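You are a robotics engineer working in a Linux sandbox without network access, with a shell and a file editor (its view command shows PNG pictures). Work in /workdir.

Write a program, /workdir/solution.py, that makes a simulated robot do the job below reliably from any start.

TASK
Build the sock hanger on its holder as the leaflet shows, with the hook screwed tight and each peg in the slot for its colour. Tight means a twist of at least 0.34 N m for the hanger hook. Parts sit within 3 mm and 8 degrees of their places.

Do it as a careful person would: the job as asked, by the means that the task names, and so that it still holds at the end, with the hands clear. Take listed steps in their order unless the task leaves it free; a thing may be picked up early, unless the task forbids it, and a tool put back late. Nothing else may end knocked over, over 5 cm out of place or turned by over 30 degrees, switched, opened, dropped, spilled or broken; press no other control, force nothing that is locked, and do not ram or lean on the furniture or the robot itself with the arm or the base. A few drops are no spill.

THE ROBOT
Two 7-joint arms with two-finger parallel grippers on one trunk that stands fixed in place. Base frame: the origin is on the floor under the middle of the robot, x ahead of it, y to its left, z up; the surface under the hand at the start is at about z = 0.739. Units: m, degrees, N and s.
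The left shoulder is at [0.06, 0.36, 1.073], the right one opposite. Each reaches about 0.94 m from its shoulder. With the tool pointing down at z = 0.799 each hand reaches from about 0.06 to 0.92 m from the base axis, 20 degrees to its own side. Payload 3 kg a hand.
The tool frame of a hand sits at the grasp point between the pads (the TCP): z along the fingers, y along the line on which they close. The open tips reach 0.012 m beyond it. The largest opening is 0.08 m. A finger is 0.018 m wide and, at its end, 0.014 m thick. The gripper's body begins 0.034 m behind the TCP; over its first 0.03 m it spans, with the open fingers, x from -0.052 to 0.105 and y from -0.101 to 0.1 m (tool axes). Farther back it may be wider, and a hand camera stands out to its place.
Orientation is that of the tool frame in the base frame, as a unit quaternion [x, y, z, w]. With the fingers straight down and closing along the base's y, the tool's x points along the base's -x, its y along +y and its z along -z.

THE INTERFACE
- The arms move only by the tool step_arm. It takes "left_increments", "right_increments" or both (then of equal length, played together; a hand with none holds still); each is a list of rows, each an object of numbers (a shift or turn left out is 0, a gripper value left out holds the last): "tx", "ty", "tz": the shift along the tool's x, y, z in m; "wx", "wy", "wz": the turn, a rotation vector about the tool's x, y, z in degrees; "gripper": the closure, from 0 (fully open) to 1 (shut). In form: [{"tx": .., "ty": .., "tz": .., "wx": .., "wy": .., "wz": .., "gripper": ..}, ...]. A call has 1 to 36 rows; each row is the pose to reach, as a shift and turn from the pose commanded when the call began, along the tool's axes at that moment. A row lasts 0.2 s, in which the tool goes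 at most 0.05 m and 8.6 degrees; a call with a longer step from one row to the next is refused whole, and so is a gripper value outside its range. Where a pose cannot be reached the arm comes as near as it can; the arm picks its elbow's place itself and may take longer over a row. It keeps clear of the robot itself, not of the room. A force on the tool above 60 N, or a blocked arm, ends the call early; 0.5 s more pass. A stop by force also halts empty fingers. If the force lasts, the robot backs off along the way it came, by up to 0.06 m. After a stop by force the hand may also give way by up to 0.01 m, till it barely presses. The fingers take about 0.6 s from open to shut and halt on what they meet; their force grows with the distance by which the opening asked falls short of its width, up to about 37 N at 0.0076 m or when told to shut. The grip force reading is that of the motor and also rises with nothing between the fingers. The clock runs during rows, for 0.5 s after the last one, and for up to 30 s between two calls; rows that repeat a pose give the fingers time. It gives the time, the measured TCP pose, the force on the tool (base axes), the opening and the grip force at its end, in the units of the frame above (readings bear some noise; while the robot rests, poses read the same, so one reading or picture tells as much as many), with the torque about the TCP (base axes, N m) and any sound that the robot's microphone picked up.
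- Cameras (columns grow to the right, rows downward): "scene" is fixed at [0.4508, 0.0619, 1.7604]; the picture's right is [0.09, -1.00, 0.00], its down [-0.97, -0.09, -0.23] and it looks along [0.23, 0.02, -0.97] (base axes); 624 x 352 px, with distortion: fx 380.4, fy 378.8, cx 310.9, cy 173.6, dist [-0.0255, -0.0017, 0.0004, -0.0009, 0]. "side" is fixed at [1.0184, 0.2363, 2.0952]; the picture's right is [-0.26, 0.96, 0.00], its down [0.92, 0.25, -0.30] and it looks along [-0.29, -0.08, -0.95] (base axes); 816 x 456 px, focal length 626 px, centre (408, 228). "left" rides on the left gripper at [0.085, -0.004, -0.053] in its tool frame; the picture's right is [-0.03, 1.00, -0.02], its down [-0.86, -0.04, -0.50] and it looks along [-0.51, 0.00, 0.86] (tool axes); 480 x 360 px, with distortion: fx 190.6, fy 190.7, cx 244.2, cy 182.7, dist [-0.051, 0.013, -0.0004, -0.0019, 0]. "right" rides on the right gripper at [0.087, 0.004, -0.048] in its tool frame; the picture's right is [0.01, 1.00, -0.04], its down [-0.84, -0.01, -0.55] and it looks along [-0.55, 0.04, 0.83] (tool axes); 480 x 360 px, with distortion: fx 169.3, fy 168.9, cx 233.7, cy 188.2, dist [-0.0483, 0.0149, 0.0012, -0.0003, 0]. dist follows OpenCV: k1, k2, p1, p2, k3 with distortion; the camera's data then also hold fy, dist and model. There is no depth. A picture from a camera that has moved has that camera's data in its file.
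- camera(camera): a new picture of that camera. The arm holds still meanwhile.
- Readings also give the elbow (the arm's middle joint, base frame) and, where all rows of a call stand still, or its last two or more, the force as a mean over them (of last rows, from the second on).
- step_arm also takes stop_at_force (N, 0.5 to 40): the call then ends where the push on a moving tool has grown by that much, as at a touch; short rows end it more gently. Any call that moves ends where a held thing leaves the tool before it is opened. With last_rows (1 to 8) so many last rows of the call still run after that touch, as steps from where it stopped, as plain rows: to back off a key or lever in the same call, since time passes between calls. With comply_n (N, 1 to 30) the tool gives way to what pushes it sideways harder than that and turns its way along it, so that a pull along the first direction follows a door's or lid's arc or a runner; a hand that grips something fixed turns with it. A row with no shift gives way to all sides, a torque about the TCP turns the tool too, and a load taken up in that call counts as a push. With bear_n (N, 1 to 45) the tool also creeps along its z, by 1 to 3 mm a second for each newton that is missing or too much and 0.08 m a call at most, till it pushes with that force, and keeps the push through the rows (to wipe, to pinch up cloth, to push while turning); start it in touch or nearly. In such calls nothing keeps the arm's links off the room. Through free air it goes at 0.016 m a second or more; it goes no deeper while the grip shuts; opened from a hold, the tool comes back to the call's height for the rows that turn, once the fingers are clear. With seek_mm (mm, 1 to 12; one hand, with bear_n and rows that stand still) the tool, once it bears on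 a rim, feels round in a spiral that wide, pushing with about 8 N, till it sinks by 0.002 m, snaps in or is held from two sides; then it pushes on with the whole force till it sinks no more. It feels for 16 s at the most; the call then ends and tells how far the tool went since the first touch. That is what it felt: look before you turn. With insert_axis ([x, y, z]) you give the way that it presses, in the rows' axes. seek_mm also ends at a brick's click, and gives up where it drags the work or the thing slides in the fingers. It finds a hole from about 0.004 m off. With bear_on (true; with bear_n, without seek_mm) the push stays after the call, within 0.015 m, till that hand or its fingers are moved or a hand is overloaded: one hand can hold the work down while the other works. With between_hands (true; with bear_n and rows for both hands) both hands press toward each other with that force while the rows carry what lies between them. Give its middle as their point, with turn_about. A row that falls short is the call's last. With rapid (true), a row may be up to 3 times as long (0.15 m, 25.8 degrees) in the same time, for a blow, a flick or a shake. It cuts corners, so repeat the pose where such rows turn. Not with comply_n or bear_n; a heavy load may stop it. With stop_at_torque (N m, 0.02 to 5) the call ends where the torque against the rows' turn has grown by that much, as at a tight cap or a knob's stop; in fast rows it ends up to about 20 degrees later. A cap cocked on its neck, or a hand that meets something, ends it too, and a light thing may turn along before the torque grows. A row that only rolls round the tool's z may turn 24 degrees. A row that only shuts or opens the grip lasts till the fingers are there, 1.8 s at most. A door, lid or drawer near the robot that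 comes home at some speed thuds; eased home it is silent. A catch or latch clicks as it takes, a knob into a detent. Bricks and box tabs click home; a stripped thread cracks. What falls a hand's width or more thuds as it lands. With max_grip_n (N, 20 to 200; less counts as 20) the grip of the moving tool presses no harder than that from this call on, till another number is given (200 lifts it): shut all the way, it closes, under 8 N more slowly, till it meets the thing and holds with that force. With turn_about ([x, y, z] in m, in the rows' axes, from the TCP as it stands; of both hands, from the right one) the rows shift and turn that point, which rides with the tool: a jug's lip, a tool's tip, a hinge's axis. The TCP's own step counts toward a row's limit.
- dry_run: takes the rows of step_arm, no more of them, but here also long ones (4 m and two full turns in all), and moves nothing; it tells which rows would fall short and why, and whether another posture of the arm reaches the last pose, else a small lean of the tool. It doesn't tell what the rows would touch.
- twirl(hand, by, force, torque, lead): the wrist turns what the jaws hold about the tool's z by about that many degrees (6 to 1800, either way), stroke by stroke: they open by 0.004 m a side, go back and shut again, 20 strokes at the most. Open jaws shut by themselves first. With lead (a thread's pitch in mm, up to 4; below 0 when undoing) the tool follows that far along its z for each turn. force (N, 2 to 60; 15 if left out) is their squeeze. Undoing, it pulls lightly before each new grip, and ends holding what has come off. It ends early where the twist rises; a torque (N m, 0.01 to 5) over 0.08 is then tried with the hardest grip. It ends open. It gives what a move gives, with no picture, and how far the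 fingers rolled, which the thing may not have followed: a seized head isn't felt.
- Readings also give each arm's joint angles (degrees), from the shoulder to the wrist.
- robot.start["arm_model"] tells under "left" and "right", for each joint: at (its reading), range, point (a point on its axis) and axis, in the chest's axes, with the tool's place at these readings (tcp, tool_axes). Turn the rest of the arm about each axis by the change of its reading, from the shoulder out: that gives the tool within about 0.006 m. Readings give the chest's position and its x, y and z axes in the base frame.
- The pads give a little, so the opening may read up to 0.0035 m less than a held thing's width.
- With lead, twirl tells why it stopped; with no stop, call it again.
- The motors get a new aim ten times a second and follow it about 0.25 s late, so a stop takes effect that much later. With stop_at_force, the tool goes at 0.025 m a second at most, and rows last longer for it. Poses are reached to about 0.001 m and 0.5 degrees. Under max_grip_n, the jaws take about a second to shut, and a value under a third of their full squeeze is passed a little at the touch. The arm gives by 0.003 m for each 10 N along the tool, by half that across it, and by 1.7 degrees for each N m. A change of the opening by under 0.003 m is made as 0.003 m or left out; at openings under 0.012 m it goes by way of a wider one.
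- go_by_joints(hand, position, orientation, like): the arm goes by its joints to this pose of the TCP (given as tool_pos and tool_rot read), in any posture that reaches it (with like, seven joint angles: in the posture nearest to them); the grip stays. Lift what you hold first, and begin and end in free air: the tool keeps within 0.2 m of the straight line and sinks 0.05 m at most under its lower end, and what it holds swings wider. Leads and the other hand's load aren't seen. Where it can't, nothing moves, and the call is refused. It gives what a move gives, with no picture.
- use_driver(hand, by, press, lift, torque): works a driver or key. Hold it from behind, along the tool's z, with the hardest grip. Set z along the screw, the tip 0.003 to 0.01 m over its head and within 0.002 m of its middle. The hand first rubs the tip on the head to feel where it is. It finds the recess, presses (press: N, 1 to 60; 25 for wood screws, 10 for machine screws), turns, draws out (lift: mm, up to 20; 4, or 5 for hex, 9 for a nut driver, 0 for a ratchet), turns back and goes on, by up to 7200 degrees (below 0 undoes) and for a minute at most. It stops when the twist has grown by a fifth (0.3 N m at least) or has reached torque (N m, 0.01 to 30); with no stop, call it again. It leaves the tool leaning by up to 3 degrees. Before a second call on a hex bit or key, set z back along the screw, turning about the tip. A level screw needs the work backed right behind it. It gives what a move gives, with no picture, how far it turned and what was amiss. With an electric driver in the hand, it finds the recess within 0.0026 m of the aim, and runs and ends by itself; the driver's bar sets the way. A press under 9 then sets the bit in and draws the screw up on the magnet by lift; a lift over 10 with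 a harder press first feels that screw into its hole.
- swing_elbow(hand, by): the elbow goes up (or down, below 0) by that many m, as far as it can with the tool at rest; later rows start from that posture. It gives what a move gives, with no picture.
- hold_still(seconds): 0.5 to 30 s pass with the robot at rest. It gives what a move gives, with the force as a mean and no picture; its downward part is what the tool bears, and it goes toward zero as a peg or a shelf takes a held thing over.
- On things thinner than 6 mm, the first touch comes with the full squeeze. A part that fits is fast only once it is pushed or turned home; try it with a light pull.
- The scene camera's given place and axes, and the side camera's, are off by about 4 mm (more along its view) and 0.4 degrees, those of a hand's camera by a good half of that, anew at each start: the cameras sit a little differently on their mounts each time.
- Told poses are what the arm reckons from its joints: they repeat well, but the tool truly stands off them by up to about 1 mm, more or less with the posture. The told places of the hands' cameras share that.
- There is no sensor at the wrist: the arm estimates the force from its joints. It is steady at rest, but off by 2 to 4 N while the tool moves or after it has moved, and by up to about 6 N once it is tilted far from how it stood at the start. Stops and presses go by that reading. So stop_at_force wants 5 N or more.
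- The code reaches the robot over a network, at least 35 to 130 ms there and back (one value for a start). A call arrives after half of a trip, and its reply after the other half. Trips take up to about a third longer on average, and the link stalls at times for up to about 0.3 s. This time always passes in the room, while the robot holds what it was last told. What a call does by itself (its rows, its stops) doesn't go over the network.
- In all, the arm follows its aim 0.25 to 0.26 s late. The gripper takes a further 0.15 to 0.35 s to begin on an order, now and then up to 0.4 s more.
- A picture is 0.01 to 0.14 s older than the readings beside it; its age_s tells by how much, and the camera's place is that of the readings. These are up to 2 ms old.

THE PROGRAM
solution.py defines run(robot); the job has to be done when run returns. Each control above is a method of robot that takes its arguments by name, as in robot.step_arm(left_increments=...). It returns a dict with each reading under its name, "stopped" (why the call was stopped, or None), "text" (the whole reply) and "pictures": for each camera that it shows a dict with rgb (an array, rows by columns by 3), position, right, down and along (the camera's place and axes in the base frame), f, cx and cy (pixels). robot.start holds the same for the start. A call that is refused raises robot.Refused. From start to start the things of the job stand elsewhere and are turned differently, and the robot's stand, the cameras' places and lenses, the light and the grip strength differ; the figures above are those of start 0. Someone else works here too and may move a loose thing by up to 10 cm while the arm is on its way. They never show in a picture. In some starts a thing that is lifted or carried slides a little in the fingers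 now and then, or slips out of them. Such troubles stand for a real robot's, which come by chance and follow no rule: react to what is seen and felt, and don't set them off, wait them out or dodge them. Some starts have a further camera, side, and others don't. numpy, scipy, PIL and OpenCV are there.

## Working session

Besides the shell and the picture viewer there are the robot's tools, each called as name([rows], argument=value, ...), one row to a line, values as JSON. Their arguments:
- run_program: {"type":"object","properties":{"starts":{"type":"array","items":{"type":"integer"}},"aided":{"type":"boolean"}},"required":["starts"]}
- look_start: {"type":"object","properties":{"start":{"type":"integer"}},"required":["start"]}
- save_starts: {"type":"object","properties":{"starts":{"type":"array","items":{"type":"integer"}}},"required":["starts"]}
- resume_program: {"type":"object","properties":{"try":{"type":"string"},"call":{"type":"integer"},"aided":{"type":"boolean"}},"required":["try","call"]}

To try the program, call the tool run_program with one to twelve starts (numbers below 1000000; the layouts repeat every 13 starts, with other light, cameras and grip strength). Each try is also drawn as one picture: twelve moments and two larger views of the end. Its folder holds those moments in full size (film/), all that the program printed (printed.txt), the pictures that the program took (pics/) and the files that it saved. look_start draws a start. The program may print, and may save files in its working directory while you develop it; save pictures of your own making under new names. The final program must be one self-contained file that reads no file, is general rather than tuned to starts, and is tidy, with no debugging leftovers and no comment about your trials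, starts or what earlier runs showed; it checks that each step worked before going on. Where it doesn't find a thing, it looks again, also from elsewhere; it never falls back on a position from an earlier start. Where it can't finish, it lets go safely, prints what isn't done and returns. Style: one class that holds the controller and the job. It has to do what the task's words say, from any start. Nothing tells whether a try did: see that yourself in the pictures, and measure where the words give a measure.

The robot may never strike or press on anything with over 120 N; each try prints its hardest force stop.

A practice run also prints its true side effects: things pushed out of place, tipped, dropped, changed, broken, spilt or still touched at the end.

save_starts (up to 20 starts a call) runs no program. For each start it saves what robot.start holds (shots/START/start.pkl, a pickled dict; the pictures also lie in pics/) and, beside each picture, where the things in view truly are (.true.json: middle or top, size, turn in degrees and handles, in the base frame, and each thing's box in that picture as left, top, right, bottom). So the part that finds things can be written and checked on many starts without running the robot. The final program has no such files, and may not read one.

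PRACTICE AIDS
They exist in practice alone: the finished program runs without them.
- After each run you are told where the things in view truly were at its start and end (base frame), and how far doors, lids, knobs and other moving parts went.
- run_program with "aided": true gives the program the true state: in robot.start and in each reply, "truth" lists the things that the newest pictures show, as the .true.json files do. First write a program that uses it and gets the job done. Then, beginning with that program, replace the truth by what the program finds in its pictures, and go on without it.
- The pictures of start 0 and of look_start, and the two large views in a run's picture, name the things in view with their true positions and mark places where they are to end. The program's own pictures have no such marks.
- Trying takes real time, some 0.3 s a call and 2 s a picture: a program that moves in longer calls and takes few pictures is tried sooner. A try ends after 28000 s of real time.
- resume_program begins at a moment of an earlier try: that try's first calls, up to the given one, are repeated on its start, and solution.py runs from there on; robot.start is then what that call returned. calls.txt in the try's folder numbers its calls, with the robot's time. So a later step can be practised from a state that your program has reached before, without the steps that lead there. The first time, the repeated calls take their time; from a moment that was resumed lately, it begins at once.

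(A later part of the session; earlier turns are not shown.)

```bash
cd /workdir && wc -l src/*.py dev/*.py && ls runs | tail -20
```

```text
   139 src/p1_geom.py
   242 src/p2_shapes.py
   190 src/p3_vision.py
   360 src/p4_find.py
   229 src/p5_plan.py
   575 src/p6_job.py
    43 dev/base.py
    63 dev/bundle.py
     6 dev/c1.py
    27 dev/cam.py
    95 dev/debug.py
    25 dev/e1.py
     9 dev/e2.py
    34 dev/e3.py
    17 dev/e4.py
     7 dev/ed.py
    48 dev/lib.py
    37 dev/m1.py
    20 dev/m2.py
    17 dev/m3.py
    12 dev/m4.py
    14 dev/mont.py
    16 dev/ortho.py
     5 dev/setsize.py
     7 dev/sv.py
    25 dev/t1.py
     9 dev/t2.py
    17 dev/t3.py
    13 dev/t4.py
     3 dev/tr.py
    23 dev/x.py
  2327 total
010_start0
011_start0
011_start1
011_start2
011_start3
012_start0
013_start0
014_start0
015_start13
015_start14
015_start15
015_start16
015_start17
015_start18
015_start19
015_start20
015_start21
015_start22
015_start23
015_start24
```

```bash
cd /workdir && cat src/p1_geom.py src/p2_shapes.py
```

```text
"""Builds the sock hanger on its holder: hub, four arms, hook and twelve pegs.

Poses are 4 x 4 matrices in the base frame, lengths are metres and angles degrees.
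Every part has a small solid model. Its pose comes from fitting the model's edges to
pictures of the hand cameras; grips are chosen by reach and clearance.
"""
from functools import lru_cache
from itertools import permutations, product
from types import SimpleNamespace as Record

import cv2
import numpy as np
from scipy import ndimage
from scipy.optimize import linear_sum_assignment
from scipy.spatial.transform import Rotation

HANDS = ("left", "right")
SIDES = {"left": 1, "right": -1}
X, Y, Z = np.eye(3)
MM = 0.001
FULL_OPENING = 0.08
PIXEL_OFFSET = 0.5
TABLE_HEIGHT = 0.739
AREA = np.array([[0.40, -0.70], [1.20, 0.76]])

SHOULDER = np.array([0.06, 0.36, 1.073])
UPPER_ARM, FOREARM, WRIST_OFFSET, WRIST_BACK = 0.3266, 0.3928, 0.088, 0.207
ROLL_MIDDLE, ROLL_RANGE = -45.0, 164.0

# Boxes round the gripper's body, its camera and the wrist, in mm in the tool frame.
HAND_FRONT = [((-19, -101, -50), (19, 101, -34)), ((-52, -28, -80), (-19, 28, -35)),
              ((62, -24, -80), (108, 24, -33))]
HAND_BACK = [((-26, -102, -75), (26, 102, -55)), ((-32, -104, -106), (32, 104, -75)),
             ((30, -24, -110), (108, 24, -80)), ((-52, -52, -250), (52, 52, -106))]
MARGIN_COSTS = {1: np.inf, 3: 6.0, 6: 2.0, 12: 0.7}
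REGRIP_COST = 6.0

GIVE_PER_NEWTON = 0.45 * MM
PUSH_FIT_LENGTH = 27 * MM
SOCKET_PLAY = 2.3
THREAD_LEAD = 1.7 * MM
TIGHT_TWIST = 0.5
CAMERA_IN_TOOL = np.array([0.085, 0.0, -0.05])
PARKED = np.array([0.55, 0.66, 1.06])
OVERVIEW = (("right", 0.62, -0.25), ("right", 0.60, 0.0), ("left", 0.62, 0.42), ("left", 0.62, 0.2), ("left", 0.60, 0.0))

# Sizes of the kit in mm; one common scale factor is measured at every start.
SIZE = Record(
    socket=41.63, socket_hole=27.79, socket_top=62.5, socket_depth=15.0,
    strip_width=28.37, strip_top=6.8,
    post_in=139.0, post_out=154.17, post_width=28.33, post_top=67.1,
    hub=51.63, hub_bottom=11.5, hub_top=29.45, spigot=26.8, stud=10.8, stud_top=53.0,
    hub_corner=4.34, hub_hole=10.1, hub_hole_at=17.12,
    arm_length=140.94, arm_width=21.07, arm_bottom=13.4, arm_top=22.55, foot=11.5,
    tenon=9.64, tenon_at=-64.73, arm_seat=17.15,
    slot_length=16.67, slot_width=10.81, slot_first=-22.82, slot_pitch=32.37,
    rack_length=148.7, rack_width=91.7, rack_top=78.5, rack_board=7.0,
    rack_pitch=43.75, rack_row=45.8,
    head=19.3, head_height=10.6, neck=10.0, neck_width=15.2, neck_thickness=9.6,
    legs=15.5, legs_width=13.3, legs_thickness=8.4, jaws=56.0, jaws_width=9.0, peg_length=72.0, peg_tip=6.2,
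    flange=50.8, flange_top=4.4, boss=28.9, boss_top=21.5,
    wire=7.2, ring=18.75, ring_at=54.5, ring_from=-33.7, stem_top=29.4,
    sheet_width=405.0, sheet_height=330.0, sheet_lean=30.0,
)
MIDDLE = {"hub": (0, 0, 19), "arm": (0, 0, 16), "hook": (0, 0, 16), "peg": (0, 0, -18)}
SYMMETRY = {"hub": 4, "arm": 1, "hook": 1, "peg": 2, "holder": 4, "rack": 2}
GRIP_WIDTH = {"hub": SIZE.hub, "arm": SIZE.arm_width, "hook": SIZE.wire, "peg": SIZE.head - 1}
OPENING = {"hub": 0.068, "arm": 0.036, "hook": 0.026, "peg": 0.027}
PLAN_VIEW = MM * np.array([0, -150, 62])
PEG_TINTS = {"red": (0.7, -0.3, -0.4), "yellow": (0.4, 0.25, -0.65), "blue": (-0.4, 0.03, 0.37)}


# ---------------------------------------------------------------------------- geometry

def unit(v):
    v = np.asarray(v, float)
    return v / np.maximum(np.linalg.norm(v, axis=-1, keepdims=True), 1e-12)


def shift(v):
    pose = np.eye(4)
    pose[:3, 3] = v
    return pose


def turn(axis, degrees=1.0):
    pose = np.eye(4)
    pose[:3, :3] = cv2.Rodrigues(np.radians(np.asarray(axis, float) * degrees))[0]
    return pose


def inverse(pose):
    result = np.eye(4)
    result[:3, :3] = pose[:3, :3].T
    result[:3, 3] = -pose[:3, 3] @ pose[:3, :3]
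    return result


def apply(pose, points):
    return np.asarray(points, float) @ pose[:3, :3].T + pose[:3, 3]


def rotation_of(pose):
    """The rotation vector of a pose, in degrees."""
    return Rotation.from_matrix(pose[:3, :3]).as_rotvec(degrees=True)


def gap(a, b):
    """The distance and the angle between two poses."""
    cosine = (np.sum(a[:3, :3] * b[:3, :3]) - 1) / 2
    return np.linalg.norm(a[:3, 3] - b[:3, 3]), np.degrees(np.arccos(np.clip(cosine, -1, 1)))


def blend(a, b, share):
    step = inverse(a) @ b
    return a @ shift(share * step[:3, 3]) @ turn(rotation_of(step), share)


def angle_between(a, b):
    return np.degrees(np.arccos(np.clip(unit(a) @ unit(b), -1, 1)))


def heading(v):
    return np.degrees(np.arctan2(v[1], v[0]))


def wrapped(degrees, period=360.0):
    return (degrees + period / 2) % period - period / 2


def levelled(pose):
    return shift(pose[:3, 3]) @ turn(Z, heading(pose[:3, 0]))


def pointing_down(position, yaw=0.0, pitch=0.0):
    """A tool pose; at yaw 0 its camera is on the robot's side, pitch points it ahead."""
    return shift(position) @ turn(Z, yaw) @ turn(Y, 180 - pitch)


# ------------------------------------------------------------------------- part models
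# An edge sample is a row of: point, tangent, the normals of its two faces, the radius
# it is rounded with, and the widths of its two faces. Outlines of round bodies have no
# normals, and their radius is signed for the side.

def straight_edge(start, end, normals, widths, radius=0.0, trim=2.0, spacing=3.0):
    start, end = np.array(start, float), np.array(end, float)
    length = np.linalg.norm(end - start)
    along = (end - start) / length
    trim = min(trim, 0.35 * length)
    steps = np.linspace(trim, length - trim, max(2, int(round(length) / spacing)))
    inset = radius * (normals[0] + normals[1])
    return [np.r_[start + s * along - inset, along, normals[0], normals[1], radius, widths]
            for s in steps]


def box_edges(low, high, bevel=0.0, corner=0.0, spacing=3.0):
    bounds, axes, rows = np.array([low, high], float), np.eye(3), []
    extent = bounds[1] - bounds[0]
    for k, side_a, side_b in product(range(3), (0, 1), (0, 1)):
        a, b = (k + 1) % 3, (k + 2) % 3
        start = bounds[0, k] * axes[k] + bounds[side_a, a] * axes[a] + bounds[side_b, b] * axes[b]
        normals = (2 * side_a - 1) * axes[a], (2 * side_b - 1) * axes[b]
        rows += straight_edge(start, start + extent[k] * axes[k], normals, extent[[b, a]],
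                              corner if k == 2 else bevel, 2.0 + round(corner) / 2, spacing)
    return rows


def hole_edges(centre, length, width, depth, facing=1):
    rows = []
    for (across, along, a, b), side in product(((X, Y, length, width), (Y, X, width, length)), (-1, 1)):
        middle = np.array(centre, float) + side * across * a / 2
        rows += straight_edge(middle - along * b / 2, middle + along * b / 2,
                              (facing * Z, -side * across), (20, depth), spacing=2.0)
    return rows


def round_outline(start, end, radius, trim=1.5):
    return [row for side in (-1, 1)
            for row in straight_edge(start, end, (0 * Z, 0 * Z), (0, 0), side * radius, trim, 2.0)]


def cylinder_edges(diameter, bottom, top, bevel=0.8):
    rows = round_outline(bottom * Z, top * Z, diameter / 2)
    for angle in np.linspace(0, 2 * np.pi, 48 if diameter > 25 else 24, endpoint=False):
        out = np.array([np.cos(angle), np.sin(angle), 0])
        for height, face in ((bottom, -Z), (top, Z)):
            point = out * diameter / 2 + height * Z - bevel * (out + face)
            rows.append(np.r_[point, np.cross(Z, out), face, out, bevel, diameter, top - bottom])
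    return rows


def block(length, width, bottom, top, x=0.0, y=0.0):
    return (x - length / 2, y - width / 2, bottom), (x + length / 2, y + width / 2, top)


def holder_model(s):
    post_at, post = (s.post_in + s.post_out) / 2, s.post_out - s.post_in
    boxes = [block(s.socket, s.socket, s.strip_top, s.socket_top),
             block(2 * s.post_out, s.strip_width, 0, s.strip_top),
             block(s.strip_width, 2 * s.post_out, 0, s.strip_top)]
    for side in (-1, 1):
        boxes += [block(post, s.post_width, 0, s.post_top, x=side * post_at),
                  block(s.post_width, post, 0, s.post_top, y=side * post_at)]
    edges = hole_edges(s.socket_top * Z, s.socket_hole, s.socket_hole, s.socket_depth)
    for number, box in enumerate(boxes):
        edges += [row for row in box_edges(*box, 0.5, 0.5, 8.0 if number in (1, 2) else 4.0)
                  if row[2] > box[0][2] + 1]
    return edges, boxes, [], []


def hub_model(s):
    boxes = [block(s.hub, s.hub, s.hub_bottom, s.hub_top), block(s.spigot, s.spigot, 0, s.hub_bottom)]
    edges = box_edges(*boxes[0], 0.5, s.hub_corner) + box_edges(*boxes[1], 0.5, 1.0)
    for out in (X, Y, -X, -Y):
        edges += hole_edges(out * s.hub_hole_at + s.hub_top * Z, s.hub_hole, s.hub_hole, 13)
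    edges += round_outline(s.hub_top * Z, s.stud_top * Z, s.stud / 2)
    return edges, boxes, [(s.stud / 2, s.hub_top, s.stud_top)], []


def arm_model(s):
    half, thickness = s.arm_length / 2, s.arm_top - s.arm_bottom
    foot = block(s.foot, s.arm_width, 0, s.arm_bottom + 2, x=half - s.foot / 2)
    tenon = block(s.tenon, s.tenon, 0, s.arm_bottom + 2, x=s.tenon_at)
    edges = box_edges(*block(s.arm_length, s.arm_width, s.arm_bottom, s.arm_top), 0.5, 3.0, 4.0)
    edges += [row for row in box_edges(*foot, 0.5, 2.0) + box_edges(*tenon, 0.3, 0.3, 2.0)
              if row[2] < s.arm_bottom]
    rail = (s.arm_width - s.slot_width) / 2
    boxes = [foot, tenon] + [block(s.arm_length, rail, s.arm_bottom, s.arm_top,
                                   y=side * (s.arm_width - rail) / 2) for side in (-1, 1)]
    ends = [-half]
    for x in s.slot_first + s.slot_pitch * np.arange(3):
        ends += [x - s.slot_length / 2, x + s.slot_length / 2]
        edges += hole_edges((x, 0, s.arm_top), s.slot_length, s.slot_width, thickness)
        edges += hole_edges((x, 0, s.arm_bottom), s.slot_length, s.slot_width, thickness, -1)
    for a, b in np.reshape(ends + [half], (-1, 2)):
        boxes.append(block(b - a, s.arm_width, s.arm_bottom, s.arm_top, x=(a + b) / 2))
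    return edges, boxes, [], []


def rack_model(s):
    board = block(s.rack_length, s.rack_width, s.rack_top - s.rack_board, s.rack_top)
    edges = [row for row in box_edges(*board, 0.5, 3.0, 4.0) if row[2] > s.rack_top - 1]
    base = block(s.rack_length + 8, s.rack_width + 8, 0, 5)
    return edges, [base, block(s.rack_length, s.rack_width, 0, s.rack_top)], [], []


def peg_model(s):
    """The origin is under the head; the flat body hangs below, wide along x."""
    edges = cylinder_edges(s.head, 0, s.head_height)
    profile = np.array([(s.neck_width, s.neck_thickness, 0), (s.neck_width, s.neck_thickness, s.neck),
                        (s.legs_width, s.legs_thickness, s.legs), (s.jaws_width, s.legs_thickness, s.jaws),
                        (s.peg_tip, s.legs_thickness, s.peg_length)])
    for a, b in product((-1, 1), repeat=2):
        corners = profile * (a / 2, b / 2, -1)
        for start, end in zip(corners, corners[1:]):
            edges += straight_edge(start, end, (a * X, b * Y), (0, 0), trim=1.0)
    boxes = [block(width, thickness, -depth, 0) for width, thickness, depth in profile[1:]]
    edges += [row for row in box_edges(*boxes[-1], spacing=2.0) if row[2] < 1 - s.peg_length]
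    return edges, boxes, [(s.head / 2, 0, s.head_height)], []


def hook_model(s):
    """The origin is under the flange; the ring lies in the x-z plane and is closed at +x."""
    angles = np.radians(np.linspace(s.ring_from, 204, 11))
    wire = [s.boss_top * Z, s.stem_top * Z]
    wire += [s.ring_at * Z + s.ring * (np.cos(a) * X + np.sin(a) * Z) for a in angles]
    edges = cylinder_edges(s.flange, 0, s.flange_top, 1.2) + cylinder_edges(s.boss, 1, s.boss_top, 1.2)
    for start, end in zip(wire, wire[1:]):
        edges += round_outline(start, end, s.wire / 2, trim=1.0)
    cylinders = [(s.flange / 2, 0, s.flange_top), (s.boss / 2, 0, s.boss_top)]
    beads = [np.r_[start + t * (end - start), s.wire / 2]
             for start, end in zip(wire, wire[1:]) for t in (0.0, 0.5)] + [np.r_[wire[-1], s.wire / 2]]
    return edges, [], cylinders, beads


def leaflet_model(s):
    """The origin is the middle of the sheet's lower edge; z runs up the sheet and x goes into it."""
    edges = straight_edge(-Y * s.sheet_width / 2, Y * s.sheet_width / 2, (-X, -Z), (0, 0), spacing=8.0)
    return edges, [block(2, 1.25 * s.sheet_width, z, z + 10, x=1) for z in np.arange(0, s.sheet_height, 10)], [], []


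@lru_cache(maxsize=None)
def model(kind):
    """Edge samples and solids (boxes, cylinders round z, beads) of a kind of part, unscaled."""
    edges, boxes, cylinders, beads = {
        "holder": holder_model, "hub": hub_model, "arm": arm_model, "rack": rack_model,
        "peg": peg_model, "hook": hook_model, "leaflet": leaflet_model}[kind](SIZE)
    edges, boxes = np.reshape(edges, (-1, 15)), MM * np.reshape(boxes, (-1, 2, 3))
    cylinders, beads = MM * np.reshape(cylinders, (-1, 3)), MM * np.reshape(beads, (-1, 4))
    circle = np.array([turn(Z, angle)[:3, 0] for angle in range(0, 360, 20)])
    ball = unit([p for p in product((-1, 0, 1), repeat=3) if any(p)])
    pieces = [np.array(list(product(*box.T))) for box in boxes]
    pieces += [np.vstack([radius * circle + z * Z for z in ends]) for radius, *ends in cylinders]
    pieces += [np.vstack([bead[:3] + bead[3] * ball for bead in beads[i:i + 3]])
               for i in range(0, len(beads) - 1, 2)]
    corners = np.vstack(pieces)
    return Record(points=MM * edges[:, :3], tangents=edges[:, 3:6], normals_a=edges[:, 6:9],
                  normals_b=edges[:, 9:12], radii=MM * edges[:, 12], widths=MM * edges[:, 13:],
                  boxes=boxes, cylinders=cylinders, beads=beads, corners=corners,
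                  piece_ends=np.cumsum([len(piece) for piece in pieces])[:-1],
                  middle=MM * np.array(MIDDLE.get(kind, (0, 0, 60))),
                  reach=np.linalg.norm(corners, axis=1).max())


@lru_cache(maxsize=None)
def rests(kind):
    """The poses, unscaled, in which a part can lie on the plane z = 0 with its middle over the origin."""
    shape, poses = model(kind), []
    for azimuth in {"hub": (0,), "arm": (90, 270), "hook": range(0, 360, 30), "peg": (0, 90)}[kind]:
        plane = np.array([turn(Z, azimuth)[:3, 0], Z])
        profile = (shape.corners - shape.middle) @ plane.T
        hull = cv2.convexHull(np.float32(profile / MM).round(2))[:, 0] * MM
        for a, b in zip(hull, np.roll(hull, -1, 0)):
            along = unit(b - a)
            foot = a - (a @ along) * along
            up = -unit(foot) @ plane
            stable = a @ along < -2 * MM and b @ along > 2 * MM and foot[0] > -0.1 * MM
            if stable and all(angle_between(up, pose[2, :3]) > 5 for pose in poses):
                axis = unit(np.cross(up, Z)) if abs(up[2]) < 0.9999 else X
                poses.append(shift(np.linalg.norm(foot) * Z) @ turn(axis, angle_between(up, Z))
                             @ shift(-shape.middle))
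    return poses


def new_part(kind, pose, colour=None, carrier=None):
    return Record(kind=kind, pose=pose, colour=colour, carrier=carrier)


def is_upright(part):
    return angle_between(part.pose[:3, 2], Z) < 2.5


def scaled(pose, scale):
    return shift(pose[:3, 3] * (scale - 1)) @ pose


def middle_of(part, scale):
    return apply(part.pose, scale * model(part.kind).middle)


def distance_to(kind, pose, scale, points):
    """Signed distances of points from a part's solids."""
    shape, local = model(kind), apply(inverse(pose), points)[:, None] / scale
    beyond = np.abs(local - shape.boxes.mean(1)) - np.diff(shape.boxes, axis=1)[:, 0] / 2
    radius, bottom, top = shape.cylinders.T
    beside = np.stack([np.linalg.norm(local[..., :2], axis=-1) - radius,
                       np.maximum(bottom - local[..., 2], local[..., 2] - top)], -1)
    found = [np.linalg.norm(np.maximum(d, 0), axis=-1) + np.minimum(d.max(-1), 0) for d in (beyond, beside)]
    found.append(np.linalg.norm(local - shape.beads[:, :3], axis=-1) - shape.beads[:, 3])
    return scale * np.hstack(found).min(1)


def hidden_by(boxes, cylinders, eye, points):
    """Which of the sight lines from the eye to the points run through one of the solids."""
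    rays = points - eye
    rays = np.where(np.abs(rays) < 1e-9, 1e-9, rays)
    cuts = (boxes[None] - eye) / rays[:, None, None]
    enter, leave = cuts.min(2).max(-1), cuts.max(2).min(-1)
    hidden = ((enter < leave) & (enter < 1) & (leave > 0)).any(1)
    for radius, bottom, top in cylinders:
        cuts = np.sort((np.array([bottom, top]) - eye[2]) / rays[:, 2:], 1).clip(0, 1)
        nearest = (-rays[:, :2] @ eye[:2] / (rays[:, :2] ** 2).sum(1)).clip(cuts[:, 0], cuts[:, 1])
        inside = np.linalg.norm(eye[:2] + nearest[:, None] * rays[:, :2], axis=1) < radius
        hidden |= inside & (cuts[:, 0] < cuts[:, 1])
    return hidden


def finger_boxes(opening):
    """The two fingers in the tool frame."""
    boxes = []
    for side in (-1, 1):
        for half, inner, outer, back, front in ((9, 0, 14, -8, 11), (9.5, 3, 19, -20, -8), (11, 4, 26, -36, -20)):
            ys = sorted((side * (opening / MM / 2 + inner), side * (opening / MM / 2 + outer)))
            boxes.append([(-half, ys[0], back), (half, ys[1], front)])
    return MM * np.array(boxes)


def grown(boxes, margin):
    return boxes + margin * np.array([[-1], [1]])
```

```bash
cd /workdir && cat src/p5_plan.py
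```

```text
# ----------------------------------------------------------------- reach and clearance

def posture(hand, tools):
    """Roughly how an arm with its elbow up stands for each of the tool poses."""
    axes, shoulder = tools[..., :3, :3], SHOULDER * (1, SIDES[hand], 1)
    flange = tools[..., :3, 3] - WRIST_BACK * axes[..., 2]
    home = unit((shoulder - flange) * (1, 1, 0))
    offset = unit(np.einsum("...i,...ij->...j", home, axes) * (1, 1, 0))
    wrist = flange + WRIST_OFFSET * np.einsum("...ij,...j->...i", axes, offset)
    stretch = np.linalg.norm(shoulder - wrist, axis=-1)
    corner = np.arccos(np.clip((FOREARM ** 2 + stretch ** 2 - UPPER_ARM ** 2) / (2 * FOREARM * stretch), -1, 1))
    rise = np.arcsin((shoulder - wrist)[..., 2] / stretch)
    slope = np.arctan2(-axes[..., 2, 2], -(home * axes[..., 2]).sum(-1))
    roll = SIDES[hand] * np.degrees(np.arctan2(offset[..., 1], offset[..., 0]))
    return Record(shoulder=shoulder, wrist=wrist, stretch=stretch, roll=wrapped(roll - ROLL_MIDDLE),
                  bend=np.degrees(slope - corner - rise) - 12,
                  sideways=np.degrees(np.arcsin(np.abs(np.cross(home, axes[..., 2])[..., 2]).clip(0, 1))))


def strain(hand, tools):
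    """How awkward tool poses are for an arm; infinite where it can't take them."""
    arm = posture(hand, tools)
    lean = np.degrees(np.arccos(-tools[..., 2, 2].clip(-1, 1)))
    roll_left = ROLL_RANGE - np.abs(arm.roll) - 0.7 * arm.sideways
    cost = lean / 15 + 4 * ramp(arm.stretch, 0.685, 0.716) + ramp(roll_left, 90, 0) + 2 * ramp(arm.bend, 5, -30)
    return np.where((arm.stretch < 0.716) & (roll_left > 8) & (arm.bend > -30), cost, np.inf)


def route(hand, start, end, step=0.04, turn_step=8.0):
    """Tool poses from start to end along a line, turning the way round that the wrist can."""
    lean = angle_between(start[:3, 2], end[:3, 2])
    axis = unit(np.cross(Z, end[:3, 2] @ start[:3, :3]))
    twist = heading((inverse(start @ turn(axis, lean)) @ end)[:3, 0])
    expected = SIDES[hand] * (posture(hand, start).roll - posture(hand, end).roll)
    twist = expected + wrapped(twist - expected)
    way = end[:3, 3] - start[:3, 3]
    count = int(max(np.linalg.norm(way) / step, np.hypot(lean, twist) / turn_step)) + 1
    return [shift(t * way) @ start @ turn(axis, t * lean) @ turn(Z, t * twist)
            for t in np.arange(1, count + 1) / count]


def rows_for(origin, poses):
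    """The rows for step_arm; their rotation vectors run on beyond half a turn."""
    rows, last = [], np.zeros(3)
    for pose in poses:
        step = inverse(origin) @ pose
        vector = rotation_of(step)
        last = min((vector, vector - 360 * unit(vector)), key=lambda v: np.linalg.norm(v - last))
        rows.append(dict(zip(("tx", "ty", "tz", "wx", "wy", "wz"), np.r_[step[:3, 3], last].tolist())))
    return rows


def surface_points(boxes, spacing):
    points = []
    for low, high in boxes:
        steps = [np.linspace(a, b, int((b - a) / spacing) + 2) for a, b in zip(low, high)]
        grid = np.array(list(product(*steps)))
        points.append(grid[((grid == low) | (grid == high)).any(1)])
    return np.vstack(points)


@lru_cache(maxsize=None)
def hand_points(opening):
    """Points on a hand in its tool frame, and the room to keep under each of them."""
    fingers = surface_points(finger_boxes(opening), 7 * MM)
    body = np.vstack([surface_points(MM * np.array(HAND_FRONT), 10 * MM),
                      surface_points(MM * np.array(HAND_BACK), 25 * MM)])
    return np.vstack([fingers, body]), np.r_[np.full(len(fingers), 0.5 * MM), np.full(len(body), 5 * MM)]


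@lru_cache(maxsize=None)
def part_points(kind):
    shape = model(kind)
    return np.vstack([shape.corners, shape.points[::3]])


def cells_of(points):
    return (points[..., :2] - AREA[0]) / MM


def relief(parts, table, scale):
    """Height maps of the table with the parts on it, which are widened by each of the margins."""
    heights = np.full(np.int32(cells_of(AREA[1])), table, np.float32)
    pieces = [piece for part in parts for piece in np.split(
        apply(part.pose, scale * model(part.kind).corners), model(part.kind).piece_ends)]
    for piece in sorted(pieces, key=lambda piece: piece[:, 2].max()):
        hull = cv2.convexHull(np.int32(16 * cells_of(piece)[:, ::-1]))
        cv2.fillConvexPoly(heights, hull, piece[:, 2].max(), shift=4)
    maps = []
    for more in np.diff([0, *MARGIN_COSTS]):
        heights = cv2.dilate(heights, cv2.getStructuringElement(cv2.MORPH_ELLIPSE, (2 * int(more) + 1,) * 2))
        maps.append(heights)
    return maps


def depth_in(heights, points):
    """How far points lie under a height map."""
    cells = np.int32(cells_of(points) + 0.5).clip(0, np.array(heights.shape) - 1)
    return heights[cells[..., 0], cells[..., 1]] - points[..., 2]


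def placed(poses, points):
    return points @ poses[:, :3, :3].transpose(0, 2, 1) + poses[:, None, :3, 3]


def lift_needed(hand, tools, opening, heights):
    """How far each tool pose has to go up for hand and forearm to clear a height map."""
    points, room = hand_points(round(opening, 3))
    arm = posture(hand, tools)
    disc = surface_points([((-0.07, -0.07, -0.07), (0.07, 0.07, -0.069))], 0.025)[::2]
    forearm = [(arm.wrist + back * unit(arm.shoulder - arm.wrist))[:, None] + disc for back in (0.0, 0.13)]
    return np.maximum((depth_in(heights, placed(tools, points)) + room).max(1),
                      depth_in(heights, np.hstack(forearm)).max(1))


def pose_costs(hand, tools, opening, maps):
    """The strain of tool poses plus a price for little room; infinite where they can't be taken."""
    costs = np.maximum(strain(hand, tools), strain(hand, shift(0.08 * Z) @ tools))
    clear = np.flatnonzero(np.isfinite(costs))
    for heights, price in zip(maps, MARGIN_COSTS.values()):
        if len(clear):
            touching = np.concatenate([lift_needed(hand, tools[some], opening, heights) > 0
                                       for some in np.array_split(clear, len(clear) // 300 + 1)])
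            costs[clear[touching]] += price
            clear = clear[~touching]
    return costs


# -------------------------------------------------------------------------------- grips

def grips_for(part, scale):
    """Tool poses in the part's frame that close level on it, and a price for each."""
    s, size, options = SIZE, scale * MM, []
    if part.kind == "hub":
        for yaw, pitch, x, z in product(range(0, 360, 90), range(-45, 46, 15), (-12, 0, 12), (-2, 4)):
            options.append((turn(Z, yaw) @ pointing_down(size * (x * X + (s.hub_top + z) * Z), 0, pitch),
                            abs(x) / 8 + (z > 0)))
    elif part.kind == "arm":
        for yaw, pitch, x, z in product((0, 180), range(-40, 41, 10), range(-35, 56, 15), (-1, 4)):
            options.append((pointing_down(size * (x * X + (s.arm_top + z) * Z), yaw, pitch), abs(x + 20) / 25 + (z > 0)))
    elif part.kind == "hook":
        for angle, yaw in product(range(-30, 121, 15), (0, 180)):
            options.append((shift(size * s.ring_at * Z) @ turn(Y, angle)
                            @ pointing_down(size * (s.ring - 1) * Z, yaw), 0))
    else:
        upright = part.pose[2, 2] > 0.9
        yaws = range(0, 360, 15) if upright else heading(part.pose[2]) + np.array([0, 180])
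        for yaw, pitch in product(yaws, range(-40, 41, 10) if upright else range(-120, 121, 5)):
            grip = pointing_down(size * s.head_height / 2 * Z, yaw, pitch)
            pad_depth = np.abs(part.pose @ grip)[2, :3] @ (9, 0, 12)
            options.append((shift((pad_depth - (4.0 if upright else 7.0)) * MM * part.pose[2, :3]) @ grip, 0))
    options = [(grip, price) for grip, price in options if abs((part.pose @ grip)[2, 1]) < 0.3]
    return np.reshape([grip for grip, _ in options], (-1, 4, 4)), np.array([price for _, price in options])


def ways_in(kind):
    """The poses, in the frame of its place, in which a part may be let go; a peg may stand proud at first."""
    count = 12 if kind == "hook" else SYMMETRY[kind]
    heights = (0, 13 * MM) if kind == "peg" else (0,)
    return [shift(height * Z) @ turn(Z, 360 * n / count) for height in heights for n in range(count)]


def free_spots(part, maps, table, scale, ground):
    """Poses on free spots of the table in which a part can be put down on its way."""
    free = np.zeros(maps[0].shape, np.uint8)
    cv2.fillConvexPoly(free, cv2.convexHull(np.int32(cells_of(ground)[:, ::-1])), 1)
    room = cv2.distanceTransform(free & (maps[0] < table + MM), cv2.DIST_L2, 3)[::10, ::10]
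    spots = level_grid(table, 0.01)[:len(room), :room.shape[1]]
    merit = np.where(room > 30, room.clip(0, 90) - 150 * np.linalg.norm(spots - (0.66, 0.15, table), axis=-1), -99)
    resting = [turn(Z, -heading(pose[:3, 2] + pose[:3, 1] * MM)) @ scaled(pose, scale) for pose in rests(part.kind)
               if pose[2, 2] > 0.99 and part.kind != "peg"]
    if part.pose[2, 2] < 0.9:
        resting.append(shift(-middle_of(part, scale) * (1, 1, 0) - lowest_of(part, scale) * Z) @ part.pose)
    poses = []
    for _ in range(7):
        best = np.unravel_index(merit.argmax(), merit.shape)
        if merit[best] > -99:
            poses += [shift(spots[best]) @ turn(Z, yaw) @ pose for yaw, pose in product(range(0, 360, 30), resting)]
            merit[np.linalg.norm(spots - spots[best], axis=-1) < 0.1] = -99
    points = scale * part_points(part.kind)
    return [pose for pose in poses
            if (depth_in(maps[-1], apply(pose, points)) + apply(pose, points)[:, 2]).max() < table + MM]


def lowest_of(part, scale):
    return apply(part.pose, scale * model(part.kind).corners)[:, 2].min()


def holding_costs(poses, grips, opening, maps):
    """Costs by pose of the part, hand and grip."""
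    tools = (np.reshape(poses, (-1, 1, 4, 4)) @ grips).reshape(-1, 4, 4)
    return np.stack([pose_costs(hand, tools, opening, maps).reshape(len(poses), len(grips)) for hand in HANDS], 1)


def ending_costs(ends, grips, opening, maps):
    """Holding costs for pairs of a place and a way in."""
    costs = holding_costs([pose_of(place) @ way for place, way in ends], grips, opening, maps)
    return costs + np.reshape([REGRIP_COST / 2 * (way[2, 3] > 0) for _, way in ends], (-1, 1, 1))


def screwing_costs(ends, grips):
    """Admits only grips along the hook's axis, and favours those that leave the wrist a long first stroke."""
    tools = np.reshape([pose_of(place) @ way for place, way in ends], (-1, 1, 4, 4)) @ grips
    costs = np.stack([np.abs(SIDES[hand] * posture(hand, tools).roll - 90) / 40 for hand in HANDS], 1)
    return np.where(grips[:, 2, 2] < -0.99, costs, np.inf)


def new_place(local, on=None, depth=0.0, part=None, **names):
    """Where a part goes: it sinks in by depth, at the pose local of the part that fills the place it is on."""
    return Record(local=local, on=on, depth=depth, part=part, **names)


def pose_of(place):
    return place.local if place.on is None else place.on.part.pose @ place.local


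def cheapest_hop(start, goals, stations):
    """The first move of the cheapest chain of moves to a goal, from holding costs.

    Gives the chain's cost and the numbers of the move's end (goals first), hand and grip.
    """
    ends = goals
    for _ in range(2 if len(stations) else 0):
        onward = (stations + ends.min(0)).min((1, 2)) + REGRIP_COST
        ends = np.vstack([goals, stations + onward[:, None, None]])
    totals = start + ends
    return (totals.min(), *np.unravel_index(totals.argmin(), totals.shape))
```

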